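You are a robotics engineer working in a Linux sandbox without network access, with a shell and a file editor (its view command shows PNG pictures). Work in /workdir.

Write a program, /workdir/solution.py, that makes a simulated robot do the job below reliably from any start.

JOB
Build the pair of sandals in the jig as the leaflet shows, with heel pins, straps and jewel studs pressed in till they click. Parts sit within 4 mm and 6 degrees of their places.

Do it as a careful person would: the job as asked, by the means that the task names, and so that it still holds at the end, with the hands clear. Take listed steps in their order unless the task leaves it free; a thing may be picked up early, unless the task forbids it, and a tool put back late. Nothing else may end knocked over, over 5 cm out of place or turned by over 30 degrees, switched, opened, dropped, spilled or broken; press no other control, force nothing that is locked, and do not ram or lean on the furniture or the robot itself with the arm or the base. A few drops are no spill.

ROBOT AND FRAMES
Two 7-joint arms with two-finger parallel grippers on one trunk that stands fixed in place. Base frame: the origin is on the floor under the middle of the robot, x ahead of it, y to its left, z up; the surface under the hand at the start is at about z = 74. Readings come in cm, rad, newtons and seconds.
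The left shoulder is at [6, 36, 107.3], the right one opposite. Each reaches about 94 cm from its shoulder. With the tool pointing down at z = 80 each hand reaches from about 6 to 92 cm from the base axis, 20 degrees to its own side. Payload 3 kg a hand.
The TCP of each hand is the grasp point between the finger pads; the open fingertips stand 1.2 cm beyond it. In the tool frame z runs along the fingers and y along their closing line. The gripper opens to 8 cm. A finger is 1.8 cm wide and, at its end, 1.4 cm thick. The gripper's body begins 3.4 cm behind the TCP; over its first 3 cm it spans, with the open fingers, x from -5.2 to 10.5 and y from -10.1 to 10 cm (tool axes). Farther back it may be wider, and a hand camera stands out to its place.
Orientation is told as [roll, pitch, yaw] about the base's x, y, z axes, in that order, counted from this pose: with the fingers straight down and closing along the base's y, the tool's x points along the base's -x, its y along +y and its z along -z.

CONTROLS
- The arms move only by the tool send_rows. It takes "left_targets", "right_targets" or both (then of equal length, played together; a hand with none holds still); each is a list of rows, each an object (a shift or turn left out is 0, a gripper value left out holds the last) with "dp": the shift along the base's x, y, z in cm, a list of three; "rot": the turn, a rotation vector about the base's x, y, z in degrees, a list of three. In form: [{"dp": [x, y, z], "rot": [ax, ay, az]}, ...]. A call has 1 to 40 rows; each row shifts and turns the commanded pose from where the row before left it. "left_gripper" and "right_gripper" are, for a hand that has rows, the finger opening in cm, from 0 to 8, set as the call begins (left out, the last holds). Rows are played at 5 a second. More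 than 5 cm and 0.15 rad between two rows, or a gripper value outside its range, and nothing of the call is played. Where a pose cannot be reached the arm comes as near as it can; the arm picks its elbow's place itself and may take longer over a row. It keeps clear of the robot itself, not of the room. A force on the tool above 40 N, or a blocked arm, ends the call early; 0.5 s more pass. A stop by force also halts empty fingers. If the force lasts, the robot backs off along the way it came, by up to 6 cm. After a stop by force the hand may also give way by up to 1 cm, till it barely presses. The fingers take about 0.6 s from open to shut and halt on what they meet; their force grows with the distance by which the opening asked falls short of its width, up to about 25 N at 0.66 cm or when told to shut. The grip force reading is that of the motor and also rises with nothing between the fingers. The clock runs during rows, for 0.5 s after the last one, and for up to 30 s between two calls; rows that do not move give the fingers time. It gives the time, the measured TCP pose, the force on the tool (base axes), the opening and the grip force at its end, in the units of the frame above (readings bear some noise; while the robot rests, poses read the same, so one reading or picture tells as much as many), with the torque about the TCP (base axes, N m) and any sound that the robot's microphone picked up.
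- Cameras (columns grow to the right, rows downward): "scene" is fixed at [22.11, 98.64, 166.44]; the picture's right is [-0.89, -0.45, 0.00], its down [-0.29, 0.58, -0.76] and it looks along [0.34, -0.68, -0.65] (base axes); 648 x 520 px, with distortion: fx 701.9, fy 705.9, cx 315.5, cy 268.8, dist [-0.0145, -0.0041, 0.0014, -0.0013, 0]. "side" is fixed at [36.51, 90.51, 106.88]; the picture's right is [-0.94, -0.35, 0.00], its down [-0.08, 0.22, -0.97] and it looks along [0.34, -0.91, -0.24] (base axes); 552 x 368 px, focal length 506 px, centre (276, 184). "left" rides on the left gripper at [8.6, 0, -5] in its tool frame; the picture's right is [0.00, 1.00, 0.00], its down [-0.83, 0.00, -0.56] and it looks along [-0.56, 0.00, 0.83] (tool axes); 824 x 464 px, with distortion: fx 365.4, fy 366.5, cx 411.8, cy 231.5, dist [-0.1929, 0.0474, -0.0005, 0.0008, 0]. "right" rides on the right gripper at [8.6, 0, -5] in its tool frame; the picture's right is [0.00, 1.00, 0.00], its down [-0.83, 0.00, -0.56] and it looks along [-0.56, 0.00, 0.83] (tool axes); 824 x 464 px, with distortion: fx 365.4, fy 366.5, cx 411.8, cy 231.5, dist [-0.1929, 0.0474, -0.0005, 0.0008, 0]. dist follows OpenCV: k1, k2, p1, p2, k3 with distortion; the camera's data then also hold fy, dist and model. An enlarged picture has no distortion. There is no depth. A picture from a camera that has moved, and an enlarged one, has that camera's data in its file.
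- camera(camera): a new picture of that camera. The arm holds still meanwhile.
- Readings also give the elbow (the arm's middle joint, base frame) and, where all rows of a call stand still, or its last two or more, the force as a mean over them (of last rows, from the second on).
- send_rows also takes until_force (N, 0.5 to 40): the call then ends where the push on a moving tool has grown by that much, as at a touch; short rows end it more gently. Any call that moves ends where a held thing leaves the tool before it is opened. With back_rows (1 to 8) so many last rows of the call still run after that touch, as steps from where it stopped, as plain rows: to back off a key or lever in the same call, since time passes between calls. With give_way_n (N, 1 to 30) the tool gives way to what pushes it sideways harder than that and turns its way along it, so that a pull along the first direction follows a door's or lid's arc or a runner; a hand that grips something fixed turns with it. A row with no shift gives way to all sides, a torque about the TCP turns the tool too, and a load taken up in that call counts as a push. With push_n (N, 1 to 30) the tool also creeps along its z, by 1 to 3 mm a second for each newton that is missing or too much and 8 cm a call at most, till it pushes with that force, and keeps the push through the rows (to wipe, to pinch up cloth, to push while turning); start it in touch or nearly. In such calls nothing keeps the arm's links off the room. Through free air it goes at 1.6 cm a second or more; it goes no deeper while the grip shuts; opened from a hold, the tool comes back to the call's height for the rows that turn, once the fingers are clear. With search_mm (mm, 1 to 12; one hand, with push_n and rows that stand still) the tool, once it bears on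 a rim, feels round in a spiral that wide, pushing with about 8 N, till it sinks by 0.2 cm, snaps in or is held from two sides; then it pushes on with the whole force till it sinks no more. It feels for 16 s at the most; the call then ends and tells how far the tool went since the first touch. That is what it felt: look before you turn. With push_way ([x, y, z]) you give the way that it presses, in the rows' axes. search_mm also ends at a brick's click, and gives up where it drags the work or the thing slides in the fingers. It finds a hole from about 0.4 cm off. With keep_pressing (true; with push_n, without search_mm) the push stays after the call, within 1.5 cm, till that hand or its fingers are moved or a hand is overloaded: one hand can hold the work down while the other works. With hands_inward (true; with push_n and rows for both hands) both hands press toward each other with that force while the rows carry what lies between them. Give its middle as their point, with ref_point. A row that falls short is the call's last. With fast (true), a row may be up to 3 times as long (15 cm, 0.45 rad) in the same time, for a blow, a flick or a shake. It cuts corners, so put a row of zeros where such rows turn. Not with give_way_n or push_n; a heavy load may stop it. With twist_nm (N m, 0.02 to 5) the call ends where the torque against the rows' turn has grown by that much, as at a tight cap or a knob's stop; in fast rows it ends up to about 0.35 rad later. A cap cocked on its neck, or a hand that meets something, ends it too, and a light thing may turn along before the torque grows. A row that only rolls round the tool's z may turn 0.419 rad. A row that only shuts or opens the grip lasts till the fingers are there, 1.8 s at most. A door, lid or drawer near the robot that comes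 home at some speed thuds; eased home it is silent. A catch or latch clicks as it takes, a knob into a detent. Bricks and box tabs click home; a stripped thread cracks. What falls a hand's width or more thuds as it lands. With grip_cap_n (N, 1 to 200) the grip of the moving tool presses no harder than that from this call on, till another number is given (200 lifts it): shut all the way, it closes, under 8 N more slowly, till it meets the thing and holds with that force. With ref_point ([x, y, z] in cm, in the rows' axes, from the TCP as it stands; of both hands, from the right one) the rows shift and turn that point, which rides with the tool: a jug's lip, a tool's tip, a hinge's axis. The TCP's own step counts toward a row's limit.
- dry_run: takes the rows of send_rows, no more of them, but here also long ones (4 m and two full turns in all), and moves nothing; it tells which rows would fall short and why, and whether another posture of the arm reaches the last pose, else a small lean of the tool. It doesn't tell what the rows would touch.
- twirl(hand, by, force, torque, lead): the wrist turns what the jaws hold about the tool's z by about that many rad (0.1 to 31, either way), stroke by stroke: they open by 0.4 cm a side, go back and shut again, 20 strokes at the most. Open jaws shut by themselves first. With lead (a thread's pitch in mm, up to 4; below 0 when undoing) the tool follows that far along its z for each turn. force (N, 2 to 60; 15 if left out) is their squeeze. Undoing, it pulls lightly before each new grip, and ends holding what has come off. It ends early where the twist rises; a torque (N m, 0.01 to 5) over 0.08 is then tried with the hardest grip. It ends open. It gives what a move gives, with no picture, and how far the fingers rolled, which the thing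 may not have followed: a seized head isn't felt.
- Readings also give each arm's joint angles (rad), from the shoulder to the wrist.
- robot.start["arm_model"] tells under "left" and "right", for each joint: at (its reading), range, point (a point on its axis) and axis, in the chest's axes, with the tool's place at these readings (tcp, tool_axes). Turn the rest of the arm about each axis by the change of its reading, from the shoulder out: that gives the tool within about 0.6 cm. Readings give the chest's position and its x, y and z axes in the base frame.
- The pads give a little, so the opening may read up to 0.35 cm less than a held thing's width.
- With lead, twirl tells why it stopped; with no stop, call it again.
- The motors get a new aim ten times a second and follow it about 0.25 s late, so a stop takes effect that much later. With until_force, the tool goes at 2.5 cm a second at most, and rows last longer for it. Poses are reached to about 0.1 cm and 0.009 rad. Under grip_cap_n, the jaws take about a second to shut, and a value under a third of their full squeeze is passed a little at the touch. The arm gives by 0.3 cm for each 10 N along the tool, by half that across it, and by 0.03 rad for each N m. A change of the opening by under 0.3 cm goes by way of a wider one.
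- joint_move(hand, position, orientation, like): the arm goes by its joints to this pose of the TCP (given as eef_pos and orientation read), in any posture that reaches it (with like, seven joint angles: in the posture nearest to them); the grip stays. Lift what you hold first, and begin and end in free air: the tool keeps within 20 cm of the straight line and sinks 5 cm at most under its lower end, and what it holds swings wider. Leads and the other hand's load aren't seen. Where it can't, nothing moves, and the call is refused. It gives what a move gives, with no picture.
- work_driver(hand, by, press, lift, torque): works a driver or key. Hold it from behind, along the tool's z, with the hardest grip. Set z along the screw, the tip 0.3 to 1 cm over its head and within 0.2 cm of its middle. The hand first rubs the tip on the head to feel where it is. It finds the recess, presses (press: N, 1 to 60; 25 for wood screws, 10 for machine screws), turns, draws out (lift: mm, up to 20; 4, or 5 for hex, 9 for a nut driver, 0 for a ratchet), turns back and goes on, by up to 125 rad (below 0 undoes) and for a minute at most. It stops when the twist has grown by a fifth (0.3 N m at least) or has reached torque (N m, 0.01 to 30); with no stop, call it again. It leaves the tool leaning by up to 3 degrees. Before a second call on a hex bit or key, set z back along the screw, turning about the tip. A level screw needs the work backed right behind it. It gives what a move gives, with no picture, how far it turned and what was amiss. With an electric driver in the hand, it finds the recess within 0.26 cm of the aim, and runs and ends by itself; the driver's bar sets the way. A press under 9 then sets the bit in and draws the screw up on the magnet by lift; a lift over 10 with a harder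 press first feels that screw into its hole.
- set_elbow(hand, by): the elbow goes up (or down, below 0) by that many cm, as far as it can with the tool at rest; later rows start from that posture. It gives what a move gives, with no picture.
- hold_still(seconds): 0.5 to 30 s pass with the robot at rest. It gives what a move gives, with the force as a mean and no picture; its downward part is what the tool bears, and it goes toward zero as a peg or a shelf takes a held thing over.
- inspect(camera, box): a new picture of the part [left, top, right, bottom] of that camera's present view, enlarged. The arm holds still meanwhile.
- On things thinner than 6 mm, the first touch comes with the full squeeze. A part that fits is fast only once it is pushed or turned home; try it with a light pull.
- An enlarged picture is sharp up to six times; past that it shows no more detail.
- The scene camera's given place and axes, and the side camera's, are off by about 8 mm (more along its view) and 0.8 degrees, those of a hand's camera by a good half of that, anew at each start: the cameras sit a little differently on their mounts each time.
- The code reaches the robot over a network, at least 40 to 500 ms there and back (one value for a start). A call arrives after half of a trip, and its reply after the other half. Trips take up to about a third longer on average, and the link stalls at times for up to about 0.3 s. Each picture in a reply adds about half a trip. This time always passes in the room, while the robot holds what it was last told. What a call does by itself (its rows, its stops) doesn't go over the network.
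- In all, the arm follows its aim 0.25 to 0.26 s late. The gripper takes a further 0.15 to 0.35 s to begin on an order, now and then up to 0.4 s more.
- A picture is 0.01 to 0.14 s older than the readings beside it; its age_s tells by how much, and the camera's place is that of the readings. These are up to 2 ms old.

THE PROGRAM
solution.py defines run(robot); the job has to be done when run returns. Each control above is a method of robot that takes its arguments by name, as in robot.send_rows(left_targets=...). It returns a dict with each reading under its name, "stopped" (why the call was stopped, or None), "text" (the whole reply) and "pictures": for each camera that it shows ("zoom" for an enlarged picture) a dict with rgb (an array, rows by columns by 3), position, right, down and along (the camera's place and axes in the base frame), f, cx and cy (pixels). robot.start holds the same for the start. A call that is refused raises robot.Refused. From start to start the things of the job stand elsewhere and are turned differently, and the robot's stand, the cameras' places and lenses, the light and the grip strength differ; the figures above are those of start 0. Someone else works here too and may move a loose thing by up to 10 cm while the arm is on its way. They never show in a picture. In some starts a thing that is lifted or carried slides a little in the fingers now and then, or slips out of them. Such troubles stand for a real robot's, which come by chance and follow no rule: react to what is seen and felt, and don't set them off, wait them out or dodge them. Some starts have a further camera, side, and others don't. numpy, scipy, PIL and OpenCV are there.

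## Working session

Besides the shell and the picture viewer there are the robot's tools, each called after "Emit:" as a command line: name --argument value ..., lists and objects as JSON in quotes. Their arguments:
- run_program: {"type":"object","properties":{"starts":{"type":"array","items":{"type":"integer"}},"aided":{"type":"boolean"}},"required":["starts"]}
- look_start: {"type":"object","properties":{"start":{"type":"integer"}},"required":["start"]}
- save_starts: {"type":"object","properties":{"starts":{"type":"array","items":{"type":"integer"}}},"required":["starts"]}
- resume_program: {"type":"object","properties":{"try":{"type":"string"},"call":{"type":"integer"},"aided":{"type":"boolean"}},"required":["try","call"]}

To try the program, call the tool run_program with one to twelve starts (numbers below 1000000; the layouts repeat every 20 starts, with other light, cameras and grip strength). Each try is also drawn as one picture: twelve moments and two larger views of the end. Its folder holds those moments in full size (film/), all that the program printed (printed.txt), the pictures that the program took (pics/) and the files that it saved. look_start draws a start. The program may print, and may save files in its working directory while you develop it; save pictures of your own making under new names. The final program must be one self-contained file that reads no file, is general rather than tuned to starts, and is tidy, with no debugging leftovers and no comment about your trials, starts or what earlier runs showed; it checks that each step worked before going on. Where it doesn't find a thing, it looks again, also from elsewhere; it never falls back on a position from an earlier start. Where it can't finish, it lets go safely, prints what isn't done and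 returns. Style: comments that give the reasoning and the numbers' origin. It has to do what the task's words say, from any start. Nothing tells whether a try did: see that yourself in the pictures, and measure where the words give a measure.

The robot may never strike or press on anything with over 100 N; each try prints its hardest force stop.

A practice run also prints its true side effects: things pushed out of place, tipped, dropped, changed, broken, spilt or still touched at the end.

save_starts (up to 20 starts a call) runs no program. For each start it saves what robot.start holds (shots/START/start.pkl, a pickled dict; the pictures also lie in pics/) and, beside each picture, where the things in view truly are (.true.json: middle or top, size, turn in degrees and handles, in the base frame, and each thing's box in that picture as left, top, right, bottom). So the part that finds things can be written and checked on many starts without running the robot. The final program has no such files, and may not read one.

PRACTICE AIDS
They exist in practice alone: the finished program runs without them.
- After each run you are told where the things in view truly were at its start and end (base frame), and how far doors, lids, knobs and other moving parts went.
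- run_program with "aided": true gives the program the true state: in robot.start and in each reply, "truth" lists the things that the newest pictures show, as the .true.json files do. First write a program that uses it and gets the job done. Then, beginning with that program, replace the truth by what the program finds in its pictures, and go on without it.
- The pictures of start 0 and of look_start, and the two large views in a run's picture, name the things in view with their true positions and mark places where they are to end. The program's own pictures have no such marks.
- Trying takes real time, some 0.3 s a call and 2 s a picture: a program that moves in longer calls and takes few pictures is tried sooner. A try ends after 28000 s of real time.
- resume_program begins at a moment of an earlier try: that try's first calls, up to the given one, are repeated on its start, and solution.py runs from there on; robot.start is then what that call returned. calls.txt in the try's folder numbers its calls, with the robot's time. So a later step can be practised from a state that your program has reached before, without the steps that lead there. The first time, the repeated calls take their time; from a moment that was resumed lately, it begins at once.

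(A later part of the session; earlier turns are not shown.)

```bash
cd /workdir; cat src/e_arm.py
```

```text
# ---------------------------------------------------------------- the hand's bulk

# Gripper body, the box on its back, the camera with its stalk, and the wrist.
BODY = [box(-2.1, 2.1, -10.2, 10.2, -10, -3.4), box(-5.2, -2.1, -1.7, 1.7, -8, -4.4),
        box(6.8, 10.6, -1.5, 1.5, -7.5, -3.2), box(2.1, 8, -1.5, 1.5, -11, -7), lathe(0, 0, [(5, -21), (5, -10)], 8)]
# The same as a few balls (x, y, z, radius), to keep the two hands apart. The last holds the wrist's links.
BALLS = np.array([[0, 0, -1, 4], [0, 6, -5, 6], [0, -6, -5, 6], [8.6, 0, -6, 4], [0, 0, -13, 7], [0, 0, -22, 13]])


def skin_of(solids, spacing):
    shape = Shape(solids, step=spacing)
    points = np.vstack([shape.hull, shape.edge, scatter(shape.triangles, 0.8 * spacing)[0]])
    return points[np.unique(np.floor(points / spacing * 1.5), axis=0, return_index=True)[1]]


PAD, BACKING, SHAFT = finger_solids(0)[:3]
PAD_POINTS = skin_of([np.concatenate([PAD[:, :2], BACKING[:, 2:]], axis=1)], 0.33)
SHAFT_POINTS, BODY_POINTS, BODY_DETAIL = skin_of([SHAFT], 0.55), skin_of(BODY, 1.6), skin_of(BODY[:4], 0.6)


def placed(poses, points):
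    """These points, given in each of many poses' own frames, in the outer frame."""
    return points @ poses[:, :3, :3].transpose(0, 2, 1) + poses[:, None, :3, 3]


def room_under(ground, tools, points, wider):
    """For each pose, the least height of these points of the tool over things that are taken as so much wider."""
    spots = (placed(np.float32(some), np.float32(points)) for some in np.array_split(tools, 1 + len(tools) // 200))
    return np.concatenate([(s[..., 2] - ground.at(s, wider)).min(axis=1) for s in spots])


def finger_room(ground, tools, openings, margin=0.0):
    """The pads may come within 0.04 cm of what is under them; the coarser points of the shafts need more room."""
    room = np.full(len(tools), np.inf)
    for side in (1, -1):
        moved = tools.copy()
        moved[:, :3, 3] += side * np.broadcast_to(openings, len(tools))[:, None] / 2 * tools[:, :3, 1]
        for points, above in ((PAD_POINTS, 0.04), (SHAFT_POINTS, 0.1 + margin / 2)):
            room = np.minimum(room, room_under(ground, moved, points * [1, side, 1], 0.1 + margin) - above)
    return room


def headroom(ground, tools, openings, margin=0.0):
    """By how much each pose keeps the hand above the ground, with things taken as wider by a margin.

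    The body's coarse points need much room. Where that alone rules a pose out, finer points decide.
    """
    fingers = finger_room(ground, tools, openings, margin)
    body = room_under(ground, tools, BODY_POINTS, 0.6 + margin) - 0.4 - margin
    close = np.nonzero((body < 0) & (fingers > -0.5))[0]
    close = close[room_under(ground, tools[close], BODY_POINTS, 0.1 + margin) > 0.25 + margin]
    body[close] = room_under(ground, tools[close], BODY_DETAIL, 0.25 + margin) - 0.25 - margin
    return np.minimum(fingers, body)


def hands_gap(tools, other):
    """The gap between a hand in each of these poses and the other hand."""
    distances = np.linalg.norm(placed(tools, BALLS[:, :3])[:, :, None] - apply(other, BALLS[:, :3]), axis=-1)
    return (distances - BALLS[:, 3:] - BALLS[:, 3]).min(axis=(1, 2))


def divided(start, path, shift, degrees):
    """The poses along a path, at most so many cm and degrees apart."""
    poses = []
    for a, b in zip([start] + path, path):
        count = max(np.linalg.norm(b[:3, 3] - a[:3, 3]) / shift, np.degrees(np.linalg.norm(turn_between(a, b))) / degrees)
        poses += [blend(a, b, (i + 1) / np.ceil(count)) for i in range(int(np.ceil(count))) if count > 1e-4]
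    return poses


def viewpoint(target, distance, heading, slant):
    """The tool's pose that has its camera look at a point, toward a heading and so far off the vertical.

    The point is kept 10 degrees above the picture's middle, well away from the fingers.
    """
    rotation = turn(Z, heading) @ turn(Y, 24 - slant) @ TOOL_DOWN
    sight = turn(Z, heading) @ turn(Y, -slant) @ -Z
    return pose(target - distance * sight - rotation @ CAMERA[:3, 3], rotation)


# ---------------------------------------------------------------- the arms

class Trouble(Exception):
    """A step didn't go as it should."""


class Dropped(Trouble):
    def __init__(self, arm):
        super().__init__(f"the {arm.load.part.name} slipped out of the {arm.hand} hand")
        self.arm = arm


# What a hand holds: the part, its pose in the tool's frame, and the width between the pads.
Load = collections.namedtuple("Load", "part at width")
# cm that a hand on its way keeps from things beside it. It cuts corners, so with less room it goes more slowly.
MARGINS = (1.2, 0.5, 0)
TOUCH = 5       # N; well over the force reading's noise of about 1 N, and too little to do harm


class Link:
    """The robot, its latest readings, and the count of the clicks that it has heard."""

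    def __init__(self, robot):
        self.robot, self.readings, self.clicks, self.arms = robot, robot.start, 0, []

    def play(self, rows, rest=1, **options):
        """Plays each hand's rows together, then some still ones, as the arms follow 0.25 s late."""
        count = max(len(own) for own in rows.values()) + rest
        for first in range(0, count, 40):
            padded = {hand + "_targets": (own + [{}] * (count - len(own)))[first:first + 40] for hand, own in rows.items()}
            self.readings = self.robot.send_rows(**padded, **options)
            self.clicks += sum(str(self.readings.get("heard")).count(word) for word in ("snap", "click"))
            for arm in self.arms:
                gone = f"({arm.hand} hand): the held thing left" in str(self.readings["stopped"])
                if arm.load and (gone or arm.read("opening") < min(0.12, arm.load.width - 0.4)):
                    raise Dropped(arm)
            if self.readings["stopped"]:
                break
        return self.readings["stopped"]


class Arm:
    """One arm with its hand and camera. Poses are told in the bench's frame."""

    def __init__(self, link, hand, base):
        start = link.robot.start
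        self.link, self.hand, self.base = link, hand, base
        link.arms.append(self)
        self.mount, self.cast = np.eye(4), np.zeros(3)      # how its camera differs from the told one, and in colour
        self.lens = {key: start["pictures"][hand][key] for key in ("f", "fy", "cx", "cy", "dist")}
        self.size = np.array(start["pictures"][hand]["rgb"].shape[1::-1])
        self.offsets, self.pictured = [], None
        self.eye = View(start["pictures"][hand])
        self.note(self.eye)
        self.load = None
        model, chest = start["arm_model"][hand], pose(start["chest position"], np.transpose(start["chest axes"]))
        self.home, self.limits = np.array(model["at"]), np.array(model["range"]).T
        self.limits[0, 3] = max(self.limits[0, 3], 0.5)       # the elbow is straight at about 0.47 rad
        self.pivots, self.axes = apply(chest, model["point"]), unit(model["axis"]) @ chest[:3, :3].T
        self.end = chest @ pose(model["tcp"], np.transpose(model["tool_axes"]))

    def read(self, name):
        return np.array(self.link.readings[f"{self.hand}_{name}"])

    def reading(self):
        return pose(self.read("eef_pos"), Rotation.from_euler("xyz", self.read("orientation")).as_matrix() @ TOOL_DOWN)

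    def note(self, view):
        """The pictures' poses, on which all measuring rests, differ a little from the arm's own readings."""
        self.pictured = self.reading()
        self.offsets.append(twist_between(self.pictured, view.told @ inverse(CAMERA), self.pictured[:3, 3]))

    def tool(self):
        """The tool's pose. The readings bear some noise; a picture taken since the last move has none."""
        reading = self.reading()
        offset = self.offsets[-1] if np.allclose(reading, self.pictured) else np.median(self.offsets[-15:], axis=0)
        return inverse(self.base) @ twisted(reading, offset, reading[:3, 3])

    def fingers(self):
        return apply(self.tool(), mesh(finger_solids(self.read("opening"))))

    def triangles(self):
        return np.concatenate([self.fingers(), apply(self.tool(), mesh(BODY))])

    def look(self, points=None, margin=1.0):
        """A picture, enlarged round these points if there are any."""
        if points is None:
            picture = self.link.robot.camera(camera=self.hand)["pictures"][self.hand]
        else:
            picture = self.link.robot.inspect(camera=self.hand, box=self.frame(points, margin))["pictures"]["zoom"]
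        view = View(picture, self.hand, self.mount, self.cast)
        self.note(view)
        view.pose = inverse(self.base) @ view.pose
        view.screens = view.local(self.fingers())
        return view

    def would_see(self, tool, points, blockers):
        """The share of these points that the camera would see from a pose of the tool."""
        self.eye.pose = tool @ CAMERA
        return 1 - self.eye.hides(points, blockers).mean()

    def frame(self, points, margin):
        """The box in the camera's own picture that holds these points; it is no smaller than stays sharp."""
        local = apply(inverse(self.tool() @ CAMERA @ self.mount), points)
        flat = np.clip(local[:, :2] / np.maximum(local[:, 2:], 1), -1.2, 1.2)
        square, (k1, k2, *_) = (flat ** 2).sum(axis=1, keepdims=True), self.lens["dist"]
        pixels = flat * (1 + k1 * square + k2 * square ** 2) * self.lens["f"] + [self.lens["cx"], self.lens["cy"]]
        half = np.ptp(pixels, axis=0) / 2 + margin * self.lens["f"] / max(np.median(local[:, 2]), 5)
        half = self.size * np.clip((half / self.size).max(), 1 / 12, 1 / 2)
        middle = np.clip((pixels.min(axis=0) + pixels.max(axis=0)) / 2, half, self.size - half)
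        return [int(value) for value in np.r_[middle - half, middle + half]]

    def forward(self, joints):
        """For rows of joint angles: the tool's poses, and the joints' points and axes, in the base frame."""
        rotation, shift = np.tile(np.eye(3), (len(joints), 1, 1)), np.zeros((len(joints), 3))
        pivots, axes = [], []
        for pivot, axis, change in zip(self.pivots, self.axes, (joints - self.home).T):
            pivots.append(rotation @ pivot + shift)
            axes.append(rotation @ axis)
            rotation = rotation @ Rotation.from_rotvec(np.outer(change, axis)).as_matrix()
            shift = pivots[-1] - rotation @ pivot
        tools = np.tile(np.eye(4), (len(joints), 1, 1))
        tools[:, :3, :3], tools[:, :3, 3] = rotation @ self.end[:3, :3], rotation @ self.end[:3, 3] + shift
        return tools, np.stack(pivots, axis=1), np.stack(axes, axis=1)

    def reach_left(self, tools):
        """The cm that the stretched arm, 71.9 to the wrist, has to spare. The wrist is 20.7 cm behind the TCP and 8.8 aside."""
        goals = self.base @ tools
        span = goals[:, :3, 3] - 20.7 * goals[:, :3, 2] - self.pivots[0]
        return 71.9 - np.hypot(dots(span, goals[:, :3, 2]), np.linalg.norm(np.cross(span, goals[:, :3, 2]), axis=1) - 8.8)

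    def may_reach(self, tools):
        return self.reach_left(tools) > 0.3

    def postures(self, tools):
        """Joint angles for many poses (damped least squares from the start's posture), and which are reached."""
        goals, (low, high) = self.base @ tools, self.limits
        joints = np.tile(self.home, (len(goals), 1))
        stiffness = np.array([1, 1, 0.5, 1, 0.7, 1, 3])     # the last joint is to do the turning about the tool
        for step in range(16):
            reached, pivots, axes = self.forward(joints)
            errors = np.c_[(goals - reached)[:, :3, 3] / 30,
                           Rotation.from_matrix(goals[:, :3, :3] @ reached[:, :3, :3].transpose(0, 2, 1)).as_rotvec()]
            slopes = np.concatenate([np.cross(axes, reached[:, None, :3, 3] - pivots) / 30, axes], axis=2) * stiffness[:, None]
            normal = slopes.transpose(0, 2, 1) @ slopes + np.eye(6) * (0.1 if step < 5 else 0.002)
            change = (slopes @ np.linalg.solve(normal, errors[..., None]))[..., 0] * stiffness
            change[:, :6] *= np.minimum(1, 0.5 / np.maximum(np.abs(change[:, :6]).max(axis=1, keepdims=True), 1e-9))
            joints = joints + change
            joints[:, :6] = np.clip(joints[:, :6], low[:6], high[:6])
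        middle = (low[6] + high[6]) / 2
        joints[:, 6] = (joints[:, 6] - middle + np.pi) % (2 * np.pi) + middle - np.pi
        return joints, np.abs(errors).max(axis=1) < 0.005

    def wrist_room(self, joints, ground):
        """By how much the wrist and the forearm clear the ground; they come low behind a leaning hand.

        They are taken as balls of 5.7 cm: three along the wrist's axis, where the forearm bulges out, and two further up.
        """
        _, pivots, axes = self.forward(joints)
        wrist, across, up = pivots[:, 5], axes[:, 5], unit(pivots[:, 3] - pivots[:, 5])
        balls = apply(inverse(self.base), np.stack([wrist + a * across + b * up for a, b in (
            (-1, 0), (3, 0), (7, 0), (6, 10), (2, 20))], axis=1))
        return (balls[..., 2] - np.maximum(ground.at(balls, 3.5) + 5.7, ground.at(balls, 6) + 4)).min(axis=1)

    def solve(self, tools, ground):
        """Joint angles for many poses, and each one's strain.

        The strain grows as a joint nears its limit, the arm gets straight or the hand crosses to the other side.
        It is infinite where the pose is out of reach, or the wrist would come within 0.7 cm of something.
        """
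        joints, reached = np.tile(self.home, (len(tools), 1)), self.may_reach(tools)
        if reached.any():
            joints[reached], reached[reached.copy()] = self.postures(tools[reached])
        spare = np.minimum(joints - self.limits[0], self.limits[1] - joints)
        strain = 8 * (np.maximum(0.5 - spare, 0) ** 2).sum(axis=1) + 0.3 * joints[:, 4] ** 2
        strain += (np.maximum(-SIDE[self.hand] * (self.base @ tools)[:, 1, 3], 0) / 25) ** 2
        room = self.wrist_room(joints, ground)
        strain += 0.12 * np.maximum(4 - room, 0) ** 2 + 0.16 * np.maximum(4 - self.reach_left(tools), 0) ** 2
        return joints, np.where(reached & (spare.min(axis=1) > 0.08) & (room > 0.7), strain, np.inf)

    def rows(self, poses):
        """Rows that lead from the present pose through these."""
        turned = self.base[:3, :3]
        return [{"dp": (turned @ (b - a)[:3, 3]).tolist(), "rot": np.degrees(turned @ turn_between(a, b)).tolist()}
                for a, b in zip([self.tool()] + poses, poses)]

    def can_follow(self, path):
        return "every row is in reach" in self.link.robot.dry_run(**{self.hand + "_targets": self.rows(path)})["text"]

    def follow(self, path, shift=4.5, opening=None, **options):
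        """Moves along a path, so many cm a row; tells why it was stopped, if it was.

        It isn't sent beyond its reach, where the elbow would snap through to the wrong side.
        """
        here = self.tool()
        poses = divided(here, path, shift, 8)
        if self.reach_left(np.array([here] + poses)).min() < min(0.1, self.reach_left(here[None])[0] - 0.05):
            raise Trouble(f"the {self.hand} arm is too short")
        if opening is not None:
            options[self.hand + "_gripper"] = float(np.clip(opening, 0, 8))
        stopped = self.link.play({self.hand: self.rows(poses)}, **options)
        late = "left the tool" in str(stopped)        # a loss that has been dealt with may be told one call late
        return self.follow(path, shift, **options) if late else stopped

    def feel(self, goal, force):
        """Goes straight to a pose or to a touch. It slows down toward the end, where a touch is likeliest."""
        here = self.tool()
        length = np.linalg.norm((goal - here)[:3, 3])
        path = [blend(goal, here, left / length) for left in (0.9, 0.65, 0.45, 0.3, 0.15) if left < length - 0.1]
        return self.follow(path + [goal], 0.4, until_force=force)

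    def move(self, path, shift=4.5, opening=None, **options):
        """Follows a path through free air, where the hand has to arrive. After a push it falls short at first."""
        stopped = self.follow(path, shift, opening, **options)
        if not stopped and 0.4 < self.misses(path[-1]) < 2.5:
            stopped = self.follow(path[-1:], 1)
        if stopped or self.misses(path[-1]) > 0.6:
            raise Trouble(f"the {self.hand} hand didn't arrive ({stopped or 'out of reach'})")
        if self.touches():
            raise Trouble(f"the {self.hand} hand touches something")

    def touches(self):
        return np.linalg.norm(self.read("wrist_force")) > TOUCH

    def misses(self, goal):
        """How far the hand is from a pose; a turn counts by its effect 8 cm away."""
        here = self.tool()
        return max(np.linalg.norm((goal - here)[:3, 3]), 8 * np.linalg.norm(turn_between(here, goal)))

    def settle(self, goal):
        """Takes out what a move leaves of an error, up to 0.1 cm and 0.009 rad. The joints stick over less."""
        for _ in range(3):
            here = self.tool()
            off = np.linalg.norm((goal - here)[:3, 3]) > 0.07 or np.linalg.norm(turn_between(here, goal)) > 0.009
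            if off and not self.touches():
                self.follow([goal])

    def wound_up(self):
        """With the upper arm upright, joints 1 and 3 share an axis and drift apart, till one of them is at its end."""
        return np.abs(self.read("joint angles")[[0, 2]]).max() > 1.2

    def overstretched(self):
        """Once the elbow is past straight, rows can't bring the hand back toward the shoulder."""
        return self.read("joint angles")[3] < self.limits[0, 3] - 0.05

    def unwind(self, shift=np.zeros(3)):
        """Goes back to the usual posture, with the elbow up. The hand swings about on the way."""
        like = self.postures(shifted(self.tool(), shift)[None])[0][0]
        self.link.readings = self.link.robot.joint_move(hand=self.hand, position=(self.read("eef_pos") + shift).tolist(),
                                                        orientation=self.read("orientation").tolist(), like=like.tolist())

    def route(self, goal, ground, other=None, start=None, margin=MARGINS[0]):
        """The lowest way to a pose that keeps a margin: up, across and down, and round the leaflet or the other hand.

        The hand turns as it would if the joints moved evenly, so that none of them runs into its limit.
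        """
        here = self.tool() if start is None else start
        joints = self.postures(np.array([here, goal]))[0]
        turns = [here] + [inverse(self.base) @ t for t in self.forward(np.linspace(*joints, 4)[1:3])[0]] + [goal]
        if np.abs(joints[1] - joints[0])[4:].max() < 1.5:
            turns = [here, goal]
        for height, limit in itertools.product((0, 8, 11, 14, 18, 22, 27), (99, 22)):
            lifted = [shifted(end, Z * max(height - end[2, 3], 0)) for end in (here, goal)]
            ends = [end[:3, 3] - X * max(end[0, 3] - limit, 0) for end in lifted]
            across = [pose(p, t[:3, :3]) for p, t in zip(np.linspace(*ends, len(turns)), turns)]
            poses = np.array([lifted[0]] + divided(lifted[0], across + lifted[1:], 1.5, 6))
            room = min(headroom(ground, poses, opening, margin).min() for opening in (2, 8))
            if self.load:
                points = placed(poses, apply(self.load.at, self.load.part.shape.points[::3]))
                room = min(room, (points[..., 2] - ground.at(points, 1 + 1.25 * margin)).min())
            reached = self.reach_left(poses).min() > min(0.3, *self.reach_left(np.array([here, goal]))) - 0.04
            if room > 1.2 and reached and (other is None or hands_gap(np.r_[poses, [goal]], other).min() > 1.5):
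                if self.wrist_room(self.postures(poses[::2])[0], ground).min() > 0.6 + 0.75 * margin:
                    return [lifted[0]] + across + [lifted[1], goal]
        return None

    def any_route(self, goal, ground, other=None, start=None):
        """A route with the widest margin that there is room for, and the cm a row at which it may be followed."""
        for margin in MARGINS:
            path = self.route(goal, ground, other, start, margin)
            if path:
                return path, 1.5 + 2.5 * margin
        return None, 0
```

```bash
cd /workdir; cat src/f_plan.py
```

```text
# ---------------------------------------------------------------- ways to hold a part

def on_arch(x, height, y=0):
    return np.array([x, y, arch_height(x) + height])


def plate_pinches(side, thickness, inset):
    middle = thickness / 2
    return [(on_arch(1.7, middle), Y, 5.57 - 2 * inset, 0), (on_arch(0.2, middle), Y, 5.54 - 2 * inset, 0.5),
            (on_arch(6.2, middle, 0.52 * side), turn(Z, 4 * side) @ Y, 5.4 - 2 * inset, 1.5)] + [
        (on_arch(x, middle, y * side), Z, thickness, 2) for x, y in ((-2.1, 0), (13.8, 3.1), (13.8, -3.1))]


def strap_pinches(name):
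    arch, band = ARCH[name], BAND[name]
    shoulders = [((0, side * (y - 0.1), z), X, band, 1.2) for y, z in (arch[:4] + arch[1:] - [0, 0.15]) / 2 for side in (1, -1)]
    legs = [((band / 2 - 0.5, side * (arch[1, 0] - 0.15), arch[1, 1]), Y, 0.3, 2) for side in (1, -1)]
    return [((0, 0, arch[1, 1]), Y, 2 * arch[1, 0], 0), ((0, 0, arch[-1, 1] - 0.13), X, band, 0.5),
            ((band / 2 - 0.5, 0, arch[-1, 1] - 0.13), Z, 0.25, 1.5)] + shoulders + legs


def rim_pinches(outline, z, cost):
    """Across a roundish outline at any heading; friction holds it best where the two contacts lie most nearly opposite."""
    pinches = []
    for axis in (turn(Z, heading) @ X for heading in (0, 22, 45, 68, 90, 112, 135, 158)):
        extent = outline @ axis[:2]
        a, b = (outline[np.abs(extent - end) < 0.02].mean(axis=0) for end in (extent.min(), extent.max()))
        pinches.append(((*(a + b) / 2, z), axis, np.ptp(extent), cost + angle(b - a, axis[:2]) / 15))
    return pinches


def peg_pinches(z, cost):
    """Across both pegs, or on one of them from any side."""
    return [((0, 0, z), X, 3.0, cost)] + [((x, 0, z + 0.1), turn(Z, side * heading) @ Y, 0.6, cost + 1.5)
                                          for x, side in ((-1.2, 1), (1.2, -1)) for heading in (-50, -25, 0, 25, 50)]


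# Pairs of faces or edges that lie opposite each other: the point between them, the closing line, the
# width, and a cost that is higher where the hold is less sure.
PINCHES = {
    "heel tip": rim_pinches(heel_outline(1, 1), 0.36, 0.4) + peg_pinches(1.25, 0) + [((0, 1.15, 0.3), Z, 0.6, 2)],
    "heel": rim_pinches(heel_outline(1.18, 1.42), 3.3, 0) + peg_pinches(3.9, 1) + [
        ((0, 0, 0.9), Y, 4.0, 2), ((0, 1.2, 1.7), Z, 3.4, 2)],
    "left sole": plate_pinches(1, 0.6, 0), "right sole": plate_pinches(-1, 0.6, 0),
    "left footbed": plate_pinches(1, 0.5, 0.05), "right footbed": plate_pinches(-1, 0.5, 0.05),
    "shank": [(on_arch(x, 0.08), Y, 1.5, cost) for x, cost in ((1.8, 0), (0, 0.3), (-1.3, 0.8), (3.3, 0.8), (4.9, 1), (7.2, 1.2))] + [
        (on_arch(x, 0.08, y), axis, 0.16, 1.2) for x, axis in ((-0.8, Z), (4.9, turn(Y, 32) @ Z), (7.2, turn(Y, 32) @ Z))
        for y in (-0.2, 0.2)],
    "pin": [((0, 0, 0.16), Y, 3.38, 0), ((0, 0, -1.9), Y, 0.5, 0.8), ((0, 0, -3.2), Y, 0.5, 1.2), ((1.2, 0, 0.21), Z, 0.42, 1.2)],
    "tall strap": strap_pinches("tall strap"), "low strap": strap_pinches("low strap"),
    "stud": [((0, 0, 0.3), Y, 2.0, 0), ((0, 0, -0.35), Y, 0.44, 1.5), ((0, 0, 0.22), Z, 1.61, 2)],
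}
# Where on the pad a pinch may lie (tool x, z), with its cost: the grooves cross at z = 0.38, the pad ends at 1.25.
PAD_SPOTS = ((0, 0.38, 0), (0, 0.75, 0.1), (0, 0.95, 0.25), (0, 1.1, 0.55), (0.5, 0.9, 0.7), (-0.5, 0.9, 0.7))
# Left between a pad and the part on the way in: a few times the error of the part's measured place, or less where
# there is no room. The hand comes in along its fingers for the last few cm.
GAP, TIGHT, RUN_IN = 0.5, 0.22, 2.5

Hold = collections.namedtuple("Hold", "cost arm number grip width opening tool joints square")
Plan = collections.namedtuple("Plan", "cost pick put meeting")


def inside(solids, points, margin):
    """Which points lie in one of these convex solids, or within a margin of it."""
    hit = np.zeros(points.shape[:-1], bool)
    for solid in solids:
        corners = solid.reshape(-1, 3)
        near = np.ones_like(hit)
        for values, low, high in zip(np.moveaxis(points, -1, 0), corners.min(axis=0), corners.max(axis=0)):
            near &= (values > low - margin) & (values < high + margin)
        if near.any():
            planes = ConvexHull(corners).equations
            hit[near] |= (points[near] @ planes[:, :3].T + planes[:, 3]).max(axis=1) < margin
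    return hit


def clashes(points, widths):
    """For a part's points in many tool frames: whether it is in the way of the hand, shut on it or coming in open."""
    beyond = np.where([False, True, False], np.abs(points) - widths[:, None, None] / 2, points)
    which, near = np.nonzero((np.abs(beyond[..., 0]) < 1.3) & (beyond[..., 1] > 0) & (beyond[..., 2] < 1.5))
    beyond, gaps = beyond[which, near], np.minimum(GAP, 4 - widths[which, None] / 2)
    hit = inside([PAD, BACKING, SHAFT], beyond - 0.1 * Y, 0)
    hit |= inside([PAD, BACKING, SHAFT], beyond - gaps * Y + np.multiply.outer([0, 1, RUN_IN], Z)[:, None], 0.15).any(axis=0)
    return inside(BODY, points, 0.25).any(axis=1) | (np.bincount(which[hit], minlength=len(points)) > 0)


class Grips:
    """All the ways to hold one kind of part: each pinch from every side from which the hand gets at it.

    Where the hand can't be set square to any pinch, it may be skewed by up to 28 degrees, which rubber pads still
    hold; each number above 0 draws other skews. A skewed grip may turn the part square to the pads as they close,
    so each is kept with that outcome too.
    """

    def __init__(self, name, draw=0):
        self.shape, found, skewed = SHAPES[name], [], draw > 0
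        ways = 137.5 * np.arange(12 * draw, 12 * draw + 12)       # the golden angle spreads them evenly
        skews = [turn(turn(Y, way) @ X, 28 * (n / 12) ** 0.5) for n, way in enumerate(ways, 1)] if skewed else [np.eye(3)]
        sample = np.float32(self.shape.points[::1 + len(self.shape.points) // 600])
        leverage = max(1, self.shape.radius / 4)        # a long part's weight wrings it out of the pads' tips
        for point, axis, width, cost in PINCHES[name]:
            first = -Z if abs(axis[2]) < 0.5 else unit(np.cross(axis, Y))
            flips = (1, -1) if self.shape.symmetry == 1 or point[1] or axis[2] else (1,)       # else a spin does the same
            turns = np.repeat(np.arange(0, 360, 9) + 3.4 * draw % 9, len(flips))
            sides = np.array([pose(point, turn(axis, degrees) @ np.c_[np.cross(flip * axis, first), flip * axis, first])
                              for degrees, flip in zip(turns, itertools.cycle(flips))])
            for skew, (x, z, extra) in itertools.product(skews, PAD_SPOTS[2 * skewed:]):
                squares, tools = sides @ pose((-x, 0, -z)), sides @ pose(rotation=skew) @ pose((-x, 0, -z))
                points, widths = placed(np.float32(np.linalg.inv(tools)), sample), np.full(len(tools), width)
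                if skewed:      # the pads meet whatever of the part stands out farthest between them
                    between = (np.abs(points[..., 0]) < 0.88) & (np.abs(points[..., 1]) < width / 2 + 0.9) & (np.abs(points[..., 2] - 0.38) < 0.87)
                    low, high = (way * np.where(between, way * points[..., 1], 0).max(axis=1) for way in (-1, 1))
                    widths, middles = np.maximum(high - low, width), (low + high)[:, None] / 2
                    points[..., 1] -= middles
                    tools[:, :3, 3] += middles * tools[:, :3, 1]
                costs = cost + extra * leverage + 0.15 * (turns % 90 > 0) + angle(skew[1], Y) / 15
                found += itertools.compress(zip(tools, widths, costs, squares), ~clashes(points, widths) & (widths < 7.5))
        self.tools, self.widths, self.costs, self.squares = (np.array(column) for column in zip(*found))

    def only(self, load):
        """Just the grip that a hand really has on its load."""
        other = copy.copy(self)
        other.tools = other.squares = inverse(load.at)[None]
        other.widths, other.costs = np.array([load.width]), np.zeros(1)
        return other

    def holds(self, at, ground, arms, lifts=(0,), among=None, upright=1.0):
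        """For each arm and grip, the cheapest way to have the hand on a part in this pose.

        The part may be held up to a lift above that pose. A leaning hand costs more, by the factor
        upright, and so does a tight spot.
        """
        if self.shape.symmetry == ROUND:       # so that one of the spins has the closing line level
            at = at @ pose(rotation=turn(Z, np.degrees(np.arctan2(at[2, 1], at[2, 0])) * (abs(at[2, 2]) < 0.999)))
        among = np.arange(len(self.tools)) if among is None else among
        parts = np.array([at @ spin for spin in spins(self.shape)])
        tools, numbers = (parts[:, None] @ self.tools[among]).reshape(-1, 4, 4), np.tile(among, len(parts))
        lean, roll = angle(tools[:, :3, 2], -Z), np.abs(90 - angle(tools[:, :3, 1], Z))
        costs = upright * ((lean / 45) ** 2 + (roll / 25) ** 2)
        room = np.where((lean < 70) & (roll < 50) & np.any([arm.may_reach(tools) for arm in arms], axis=0), np.inf, -np.inf)
        for gap, back in ((TIGHT, 0), (0, 0), (TIGHT, RUN_IN / 2), (TIGHT, RUN_IN)):
            left = room >= -max(lifts)
            tools, numbers, costs = tools[left], numbers[left], costs[left]
            room = np.minimum(room[left], headroom(ground, tools @ pose(-back * Z), self.widths[numbers] + 2 * gap))
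        lift = np.r_[lifts, 0][np.searchsorted(lifts, -room)]
        tools, numbers, costs, lift = (column[room >= -max(lifts)] for column in (tools, numbers, costs, lift))
        tools[:, 2, 3] += lift
        wide = np.minimum(self.widths[numbers] + 2 * GAP, 8)
        tight = np.minimum(finger_room(ground, tools, wide, 0.2), finger_room(ground, tools @ pose(-1.5 * Z), wide, 0.2)) < -0.01
        openings = np.where(tight, self.widths[numbers] + 2 * TIGHT, wide)
        costs += 0.8 * tight + 0.5 * (lift - lifts[0]) / max(*lifts, 0.1)
        for margin, cost in ((0.35, 0.8), (0.7, 0.4), (1.2, 0.2)):
            costs += cost * (headroom(ground, tools, openings, margin) < -0.01)
        result = {}
        for arm in arms if len(tools) else []:
            joints, strain = arm.solve(tools, ground)
            total = costs + strain
            for i in np.argsort(-total):
                if np.isfinite(total[i]):
                    n = numbers[i]
                    result[arm, n] = Hold(total[i], arm, n, self.tools[n], self.widths[n], openings[i], tools[i], joints[i],
                                          self.squares[n])
        return result

    def cheapest(self, holds, arm, most):
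        """An arm's cheapest holds; of grips that differ only in the spot on the pad, two are enough."""
        kept = []
        for hold in sorted((h for h in holds.values() if h.arm is arm), key=lambda h: h.cost + self.costs[h.number]):
            alike = [k for k in kept if np.allclose(k.grip[:3, :3], hold.grip[:3, :3]) and np.abs(k.grip - hold.grip).max() < 0.8]
            kept += [hold] * (len(alike) < 2)
            if len(kept) == most:
                break
        return kept

    def plans(self, picks, puts):
        """Plans in which one hand does it all; the less its wrist has to turn, the better."""
        return [Plan(self.costs[pick.number] + pick.cost + put.cost + 0.1 * abs(pick.joints[6] - put.joints[6])
                     + 0.05 * abs(pick.joints[6] - pick.arm.read("joint angles")[6]), pick, put, None)
                for key, pick in picks.items() for put in [puts.get(key)] if put]

    def handovers(self, picks, puts, giver, taker, ground):
        """Plans in which one hand picks the part up and the other takes it over in the air."""
        takes = [(put, spin @ put.grip) for put in self.cheapest(puts, taker, 24) for spin in spins(self.shape, 45)]
        pairs = [(self.costs[pick.number] + pick.cost + self.costs[put.number] + put.cost
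                  + (1 + pick.grip[:3, 2] @ grip[:3, 2]) / 2, pick, put._replace(grip=grip))
                 for pick in self.cheapest(picks, giver, 60) for put, grip in takes]
        plans = []
        for cost, pick, put in sorted(pairs, key=lambda pair: pair[0]):
            if len(plans) < 8 and hands_fit(pick, put):
                strain, meeting = best_meeting(pick, put, ground)
                plans += [Plan(cost + strain, pick, put, meeting)] * bool(np.isfinite(strain))
        return plans


grips_of = functools.lru_cache(None)(Grips)


def hands_fit(one, other):
    """Whether two hands can be on one part at once, open and come away."""
    relative = inverse(one.grip) @ other.grip
    if one.grip[:3, 2] @ other.grip[:3, 2] > 0.2 or inside(BODY, apply(relative, BODY_POINTS), 1.5).any():
        return False
    finger = np.r_[PAD_POINTS, SHAFT_POINTS]
    for own, others in ((0, GAP), (0, 0), (GAP, 0)):
        fingers = apply(relative, np.vstack([(finger + (other.width / 2 + others) * Y) * [1, side, 1] for side in (1, -1)]))
        solids = finger_solids(one.width + 2 * own)
        for away in (np.zeros(3), 1.5 * (Z if own else -relative[:3, 2])):
            if inside(solids, fingers + away, 0.25).any() or inside(BODY, fingers + away, 0.8).any():
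                return False
    return not inside(solids, apply(relative, BODY_POINTS), 0.8).any()


def best_meeting(one, other, ground):
    """The part's pose, low over the free strip before the jig, that strains the two arms least."""
    turns = Rotation.random(700, random_state=0).as_matrix()
    meetings = np.array([pose((-7, 0, height), rotation) for rotation in turns for height in (13, 19)])
    strain = 0.03 * meetings[:, 2, 3]
    for hold in (one, other):       # each hand comes from its own side, and not from below
        along = (meetings @ hold.grip)[:, :3, 2]
        fine = (along[:, 2] < 0.25) & (along[:, 1] * SIDE[hold.arm.hand] < 0.2) & (along[:, 0] > -0.4)
        meetings, strain = meetings[fine], strain[fine]
    for hold in (one, other) * (len(meetings) > 0):
        tools = meetings @ hold.grip
        strain = strain + hold.arm.solve(tools, ground)[1] + 0.5 * (1 + tools[:, 2, 2])
        strain[np.minimum(headroom(ground, tools, 8, 1.5), headroom(ground, tools @ pose(-10 * Z), 8, 1.5)) < 1] = np.inf
    return min(zip(strain, meetings), key=lambda found: found[0], default=(np.inf, None))


# ---------------------------------------------------------------- where the parts belong

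Step = collections.namedtuple("Step", "name support offset entry guide lifts")
# The leaflet's order. offset: the part's place on its support. entry: how far above it the two first touch.
# guide: how much deeper it has to go to be surely in its holes. lifts: from how high it may be let go, where the
# fingers can't go all the way. The pin is let go before it starts to rub, 2.85 cm up: from there on it would lift
# the whole stack if the hand gave way.
STEPS = [
    Step("heel tip", None, (0, 0, 0), 0.3, 0.2, (0, 0.1, 0.18)),
    Step("heel", "heel tip", (0, 0, 0.6), 1.2, 0.9, (0,)),
    Step("{} sole", "heel", (0, 0, 3.4), 1.03, 0.7, (0, 0.2)),
    Step("shank", "{} sole", (0, 0, 0.4), 0.63, 0.3, (0.2, 0.3, 0.4, 0.5)),
    Step("{} footbed", "{} sole", (0, 0, 0.6), 0.45, 0.25, (0, 0.1, 0.2)),
    Step("pin", "{} footbed", (0, 0, 0.5), 4.73, 0.7, (3.15,)),
    Step("tall strap", "{} footbed", (SLOTS["tall strap"][0], 0, -3.5), 0.92, 0.4, (0, 0.2)),
    Step("low strap", "{} footbed", (SLOTS["low strap"][0], 0, -3.5), 0.92, 0.4, (0, 0.2)),
    Step("stud", "tall strap", (0, 0, 4.6), 0.58, 0.2, (0, 0.1)),
]
SNAPS = ("pin", "tall strap", "low strap", "stud")


class Seat:
    """The place of one part in one sandal, and the part that has been put there."""

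    def __init__(self, step, side, seats):
        self.name, self.side, self.step, self.part = step.name.format(side), side, step, None
        self.earlier, self.usual = list(seats), None
        self.jig = pose()       # how the nest looks shifted from close by
        self.support = next((s for s in seats if s.side == side and s.name == str(step.support).format(side)), None)
        self.nominal = (self.support.nominal if self.support else pose((0, NEST * SIDE[side], JIG_TOP))) @ pose(step.offset)

    def __str__(self):
        return f"{self.name} of the {self.side} sandal"

    def pose(self):
        """Level and at its own height, but shifted and turned with its support as that really lies."""
        if not self.support:
            return self.jig @ self.nominal
        x, y, _ = apply(self.support.part.at, self.step.offset)
        heading = twin(self.support.part.shape, self.support.part.at, self.nominal)[:, 0]
        if self.name.endswith("sole"):         # the toe goes between the jig's stops, 13 cm ahead
            heading = (13, self.nominal[1, 3] - y)
        return pose((x, y, self.nominal[2, 3]), turn(Z, np.degrees(np.arctan2(heading[1], heading[0]))))

    def usual_holds(self, bare, arms):
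        """The best few holds with which it will be filled, once the parts before it are in place."""
        if self.usual is None:
            grips, ground = grips_of(self.name), bare.bearing([Part(seat.name, seat.nominal) for seat in self.earlier])
            holds = grips.holds(self.nominal, ground, arms, self.step.lifts, upright=3)
            self.usual = {(arm, hold.number): hold for arm in arms for hold in grips.cheapest(holds, arm, 40)}
        return self.usual

    def is_next(self):
        return not self.part and (not self.support or self.support.part)

    def error(self, part):
        """How far a part's corners lie beside this seat at the most, and how far above it."""
        moved = apply(part.at, part.shape.hull) - apply(twin(part.shape, self.pose(), part.at), part.shape.hull)
        return np.linalg.norm(moved[:, :2], axis=1).max(), moved[:, 2].max()

    def takes(self, part):
        """Whether a part stands in this seat's holes, if not all the way down. A pin can't stand anywhere else."""
        beside, above = self.error(part)
        play = 1.2 if self.name == "pin" else 0.35 + 0.12 * above
        return part.name == self.name and beside < play and above < self.step.entry + 0.1


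# ---------------------------------------------------------------- laying a part aside

# Bare table before the racks, for the left hand; those on the other side and before the jig come last.
STRIP = [(x, y) for ys in ((17, 24, 31, 38, 45, 10), (-17, -10, -24, 3, -4, -31)) for x in (-9, -13) for y in ys]
BARE_TABLE, TABLE_EDGE = Ground([]), -20
SPARE = 3       # cm kept free round a part that is laid there, for the fingers that will fetch it


def table_stances(part):
    """How a part may be laid down, with a cost: as nearly upright as it will rest, or as it lies now."""
    resting = STANCES[part.name][0 if stable(part.shape, -Z) else 1:]
    best = max(resting, key=lambda stance: stance[2, 2])
    same = max(resting, key=lambda stance: max((spin[:3, :3] @ stance[2]) @ part.at[2, :3] for spin in spins(part.shape)))
    return [(0, best)] + [(3, same)] * (same is not best)


def lying(shape, stance, heading, x, y):
    """The pose of a part that rests on the table in a stance, with its middle over a spot."""
    rotation = turn(Z, heading) @ stance
    middle = rotation @ shape.centre
    return pose((x - middle[0], y - middle[1], -(shape.hull @ rotation[2]).min()), rotation)


def table_spots(part, ground, hand):
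    """For each stance and heading, a pose on the bare table on a hand's side, with its cost."""
    for (extra, stance), heading in itertools.product(table_stances(part), range(-150, 181, 30)):
        for number, (x, y) in enumerate(STRIP):
            at = lying(part.shape, stance, heading, x, y * SIDE[hand])
            points = apply(at, part.shape.points)
            if points[:, 0].min() > TABLE_EDGE + 2 and ground.at(points, SPARE).max() == 0:
                yield extra + 0.02 * number, at
                break


# ---------------------------------------------------------------- shoving a part out of a corner

Shove = collections.namedtuple("Shove", "cost arm start travel opening")
# The shut fingers or one of the open ones: the opening, and the middle of the tip that shoves.
SHOVERS = ((0, (0, 0, FINGERTIP)), (8, (0, 4.6, FINGERTIP)))


def usable_turns(part, ground, arm, opening, fingertip):
    """Turns of the hand, drawn at random, with which the arm can get a fingertip down to a part."""
    random, count = np.random.default_rng(0), 100000
    tools = np.tile(np.eye(4), (count, 1, 1))
    tools[:, :3, :3] = Rotation.from_euler("ZYZ", random.random((count, 3)) * (360, 62, 360), degrees=True).as_matrix() @ TOOL_DOWN
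    points = part.points()
    tools[:, :3, 3] = points[random.integers(len(points), size=count)] + Z - tools[:, :3, :3] @ fingertip
    tools = tools[arm.may_reach(tools)][:12000]
    tools = tools[room_under(ground, tools, BODY_POINTS, 0.1) > 0][:3000]
    return tools[np.isfinite(arm.solve(tools, ground)[1]), :3, :3] if len(tools) else []


def first_touches(part, way, ground, arm, turns, opening, fingertip):
    """Poses, drawn at random, from which a fingertip meets a part within 3 cm of going one way, and their costs.

    The hand is as low as it can be. The less it leans, the lower it meets the part, and the nearer to its middle, the better.
    """
    random, count = np.random.default_rng(0), 8000
    tools = np.tile(np.eye(4), (count, 1, 1))
    tools[:, :3, :3] = turns[random.integers(len(turns), size=count)]
    middle = apply(part.at, part.shape.middle)
    back, beside = random.uniform(-1, 1.8 - ((part.points() - middle) @ way).min(), count), random.uniform(-1.6, 1.6, count)
    tools[:, :3, 3] = middle - np.outer(back, way) + np.outer(beside, np.cross(Z, way)) - tools[:, :3, :3] @ fingertip
    kept = np.nonzero(arm.may_reach(shifted(pose(), Z) @ tools))[0][:1500]
    tools, beside, alone = tools[kept], beside[kept], BARE_TABLE.bearing([part])
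    tools[:, 2, 3] -= headroom(ground.bearing([part]), tools, opening, 0.1)
    bites = -np.array([finger_room(alone, pose(distance * way) @ tools, opening) for distance in (1, 2, 3)])
    height = (tools[:, :3, :3] @ fingertip + tools[:, :3, 3])[:, 2] - part.points()[:, 2].min()
    costs = (angle(tools[:, :3, 2], -Z) / 45) ** 2 + np.abs(beside) + height
    fine = (bites.max(axis=0) > 0.4) & (height < 1.5)
    return tools[fine], costs[fine]


def ease_of_picking(part, at, ground, arms):
    """What it would cost to pick a part up from about this pose; the more ways there are, the better."""
    for grips in (grips_of(part.name, draw) for draw in (0, 1)):
        costs = [hold.cost + grips.costs[hold.number] for hold in grips.holds(at, ground, arms).values()]
        if costs:
            return np.median(sorted(costs)[:9]) + 4 / len(costs)
    return 20 + np.linalg.norm(at[:2, 3] - (STRIP[1][0], STRIP[1][1] * np.sign(at[1, 3])))      # at least nearer to the free strip


def shoves(part, ground, arms):
    """Ways to shove a part along what it lies on to a better place, best first."""
    found, points = [], part.points()
    shovers = [(arm, usable_turns(part, ground, arm, *shover), *shover) for arm in arms for shover in SHOVERS]
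    for heading, (arm, turns, opening, fingertip) in itertools.product(range(0, 360, 20), shovers):
        way, tools = turn(Z, heading) @ X, None
        for distance in range(1, 12 * bool(len(turns))):
            moved = points + distance * way
            if (ground.at(moved, 0.1) > moved[:, 2] + 0.15).any() or moved[:, 0].min() < TABLE_EDGE + 4:
                break
            if tools is None:
                tools, costs = first_touches(part, way, ground, arm, turns, opening, fingertip)
            free = headroom(ground, pose((distance + 1) * way) @ tools, opening, 0.1) > -0.02
            tools, costs = tools[free], costs[free]
            if distance in (3, 7, 11) and len(tools):
                total = costs + np.maximum(*(arm.solve(pose(d * way) @ tools, ground)[1] for d in (0, distance + 1)))
                total += 0.7 * (headroom(ground, tools, opening, 0.6) < -0.02) + 0.08 * distance
                found.append(Shove(total.min(), arm, tools[total.argmin()], (distance + 1) * way, opening))
    onward = functools.lru_cache(None)(lambda *travel: ease_of_picking(part, shifted(part.at, travel - unit(travel)), ground, arms))
    now = ease_of_picking(part, part.at, ground, arms)
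    rated = [shove._replace(cost=shove.cost + onward(*shove.travel)) for shove in found
             if np.isfinite(shove.cost) and onward(*shove.travel) < now - 0.5]
    return sorted(rated, key=lambda shove: shove.cost)
```

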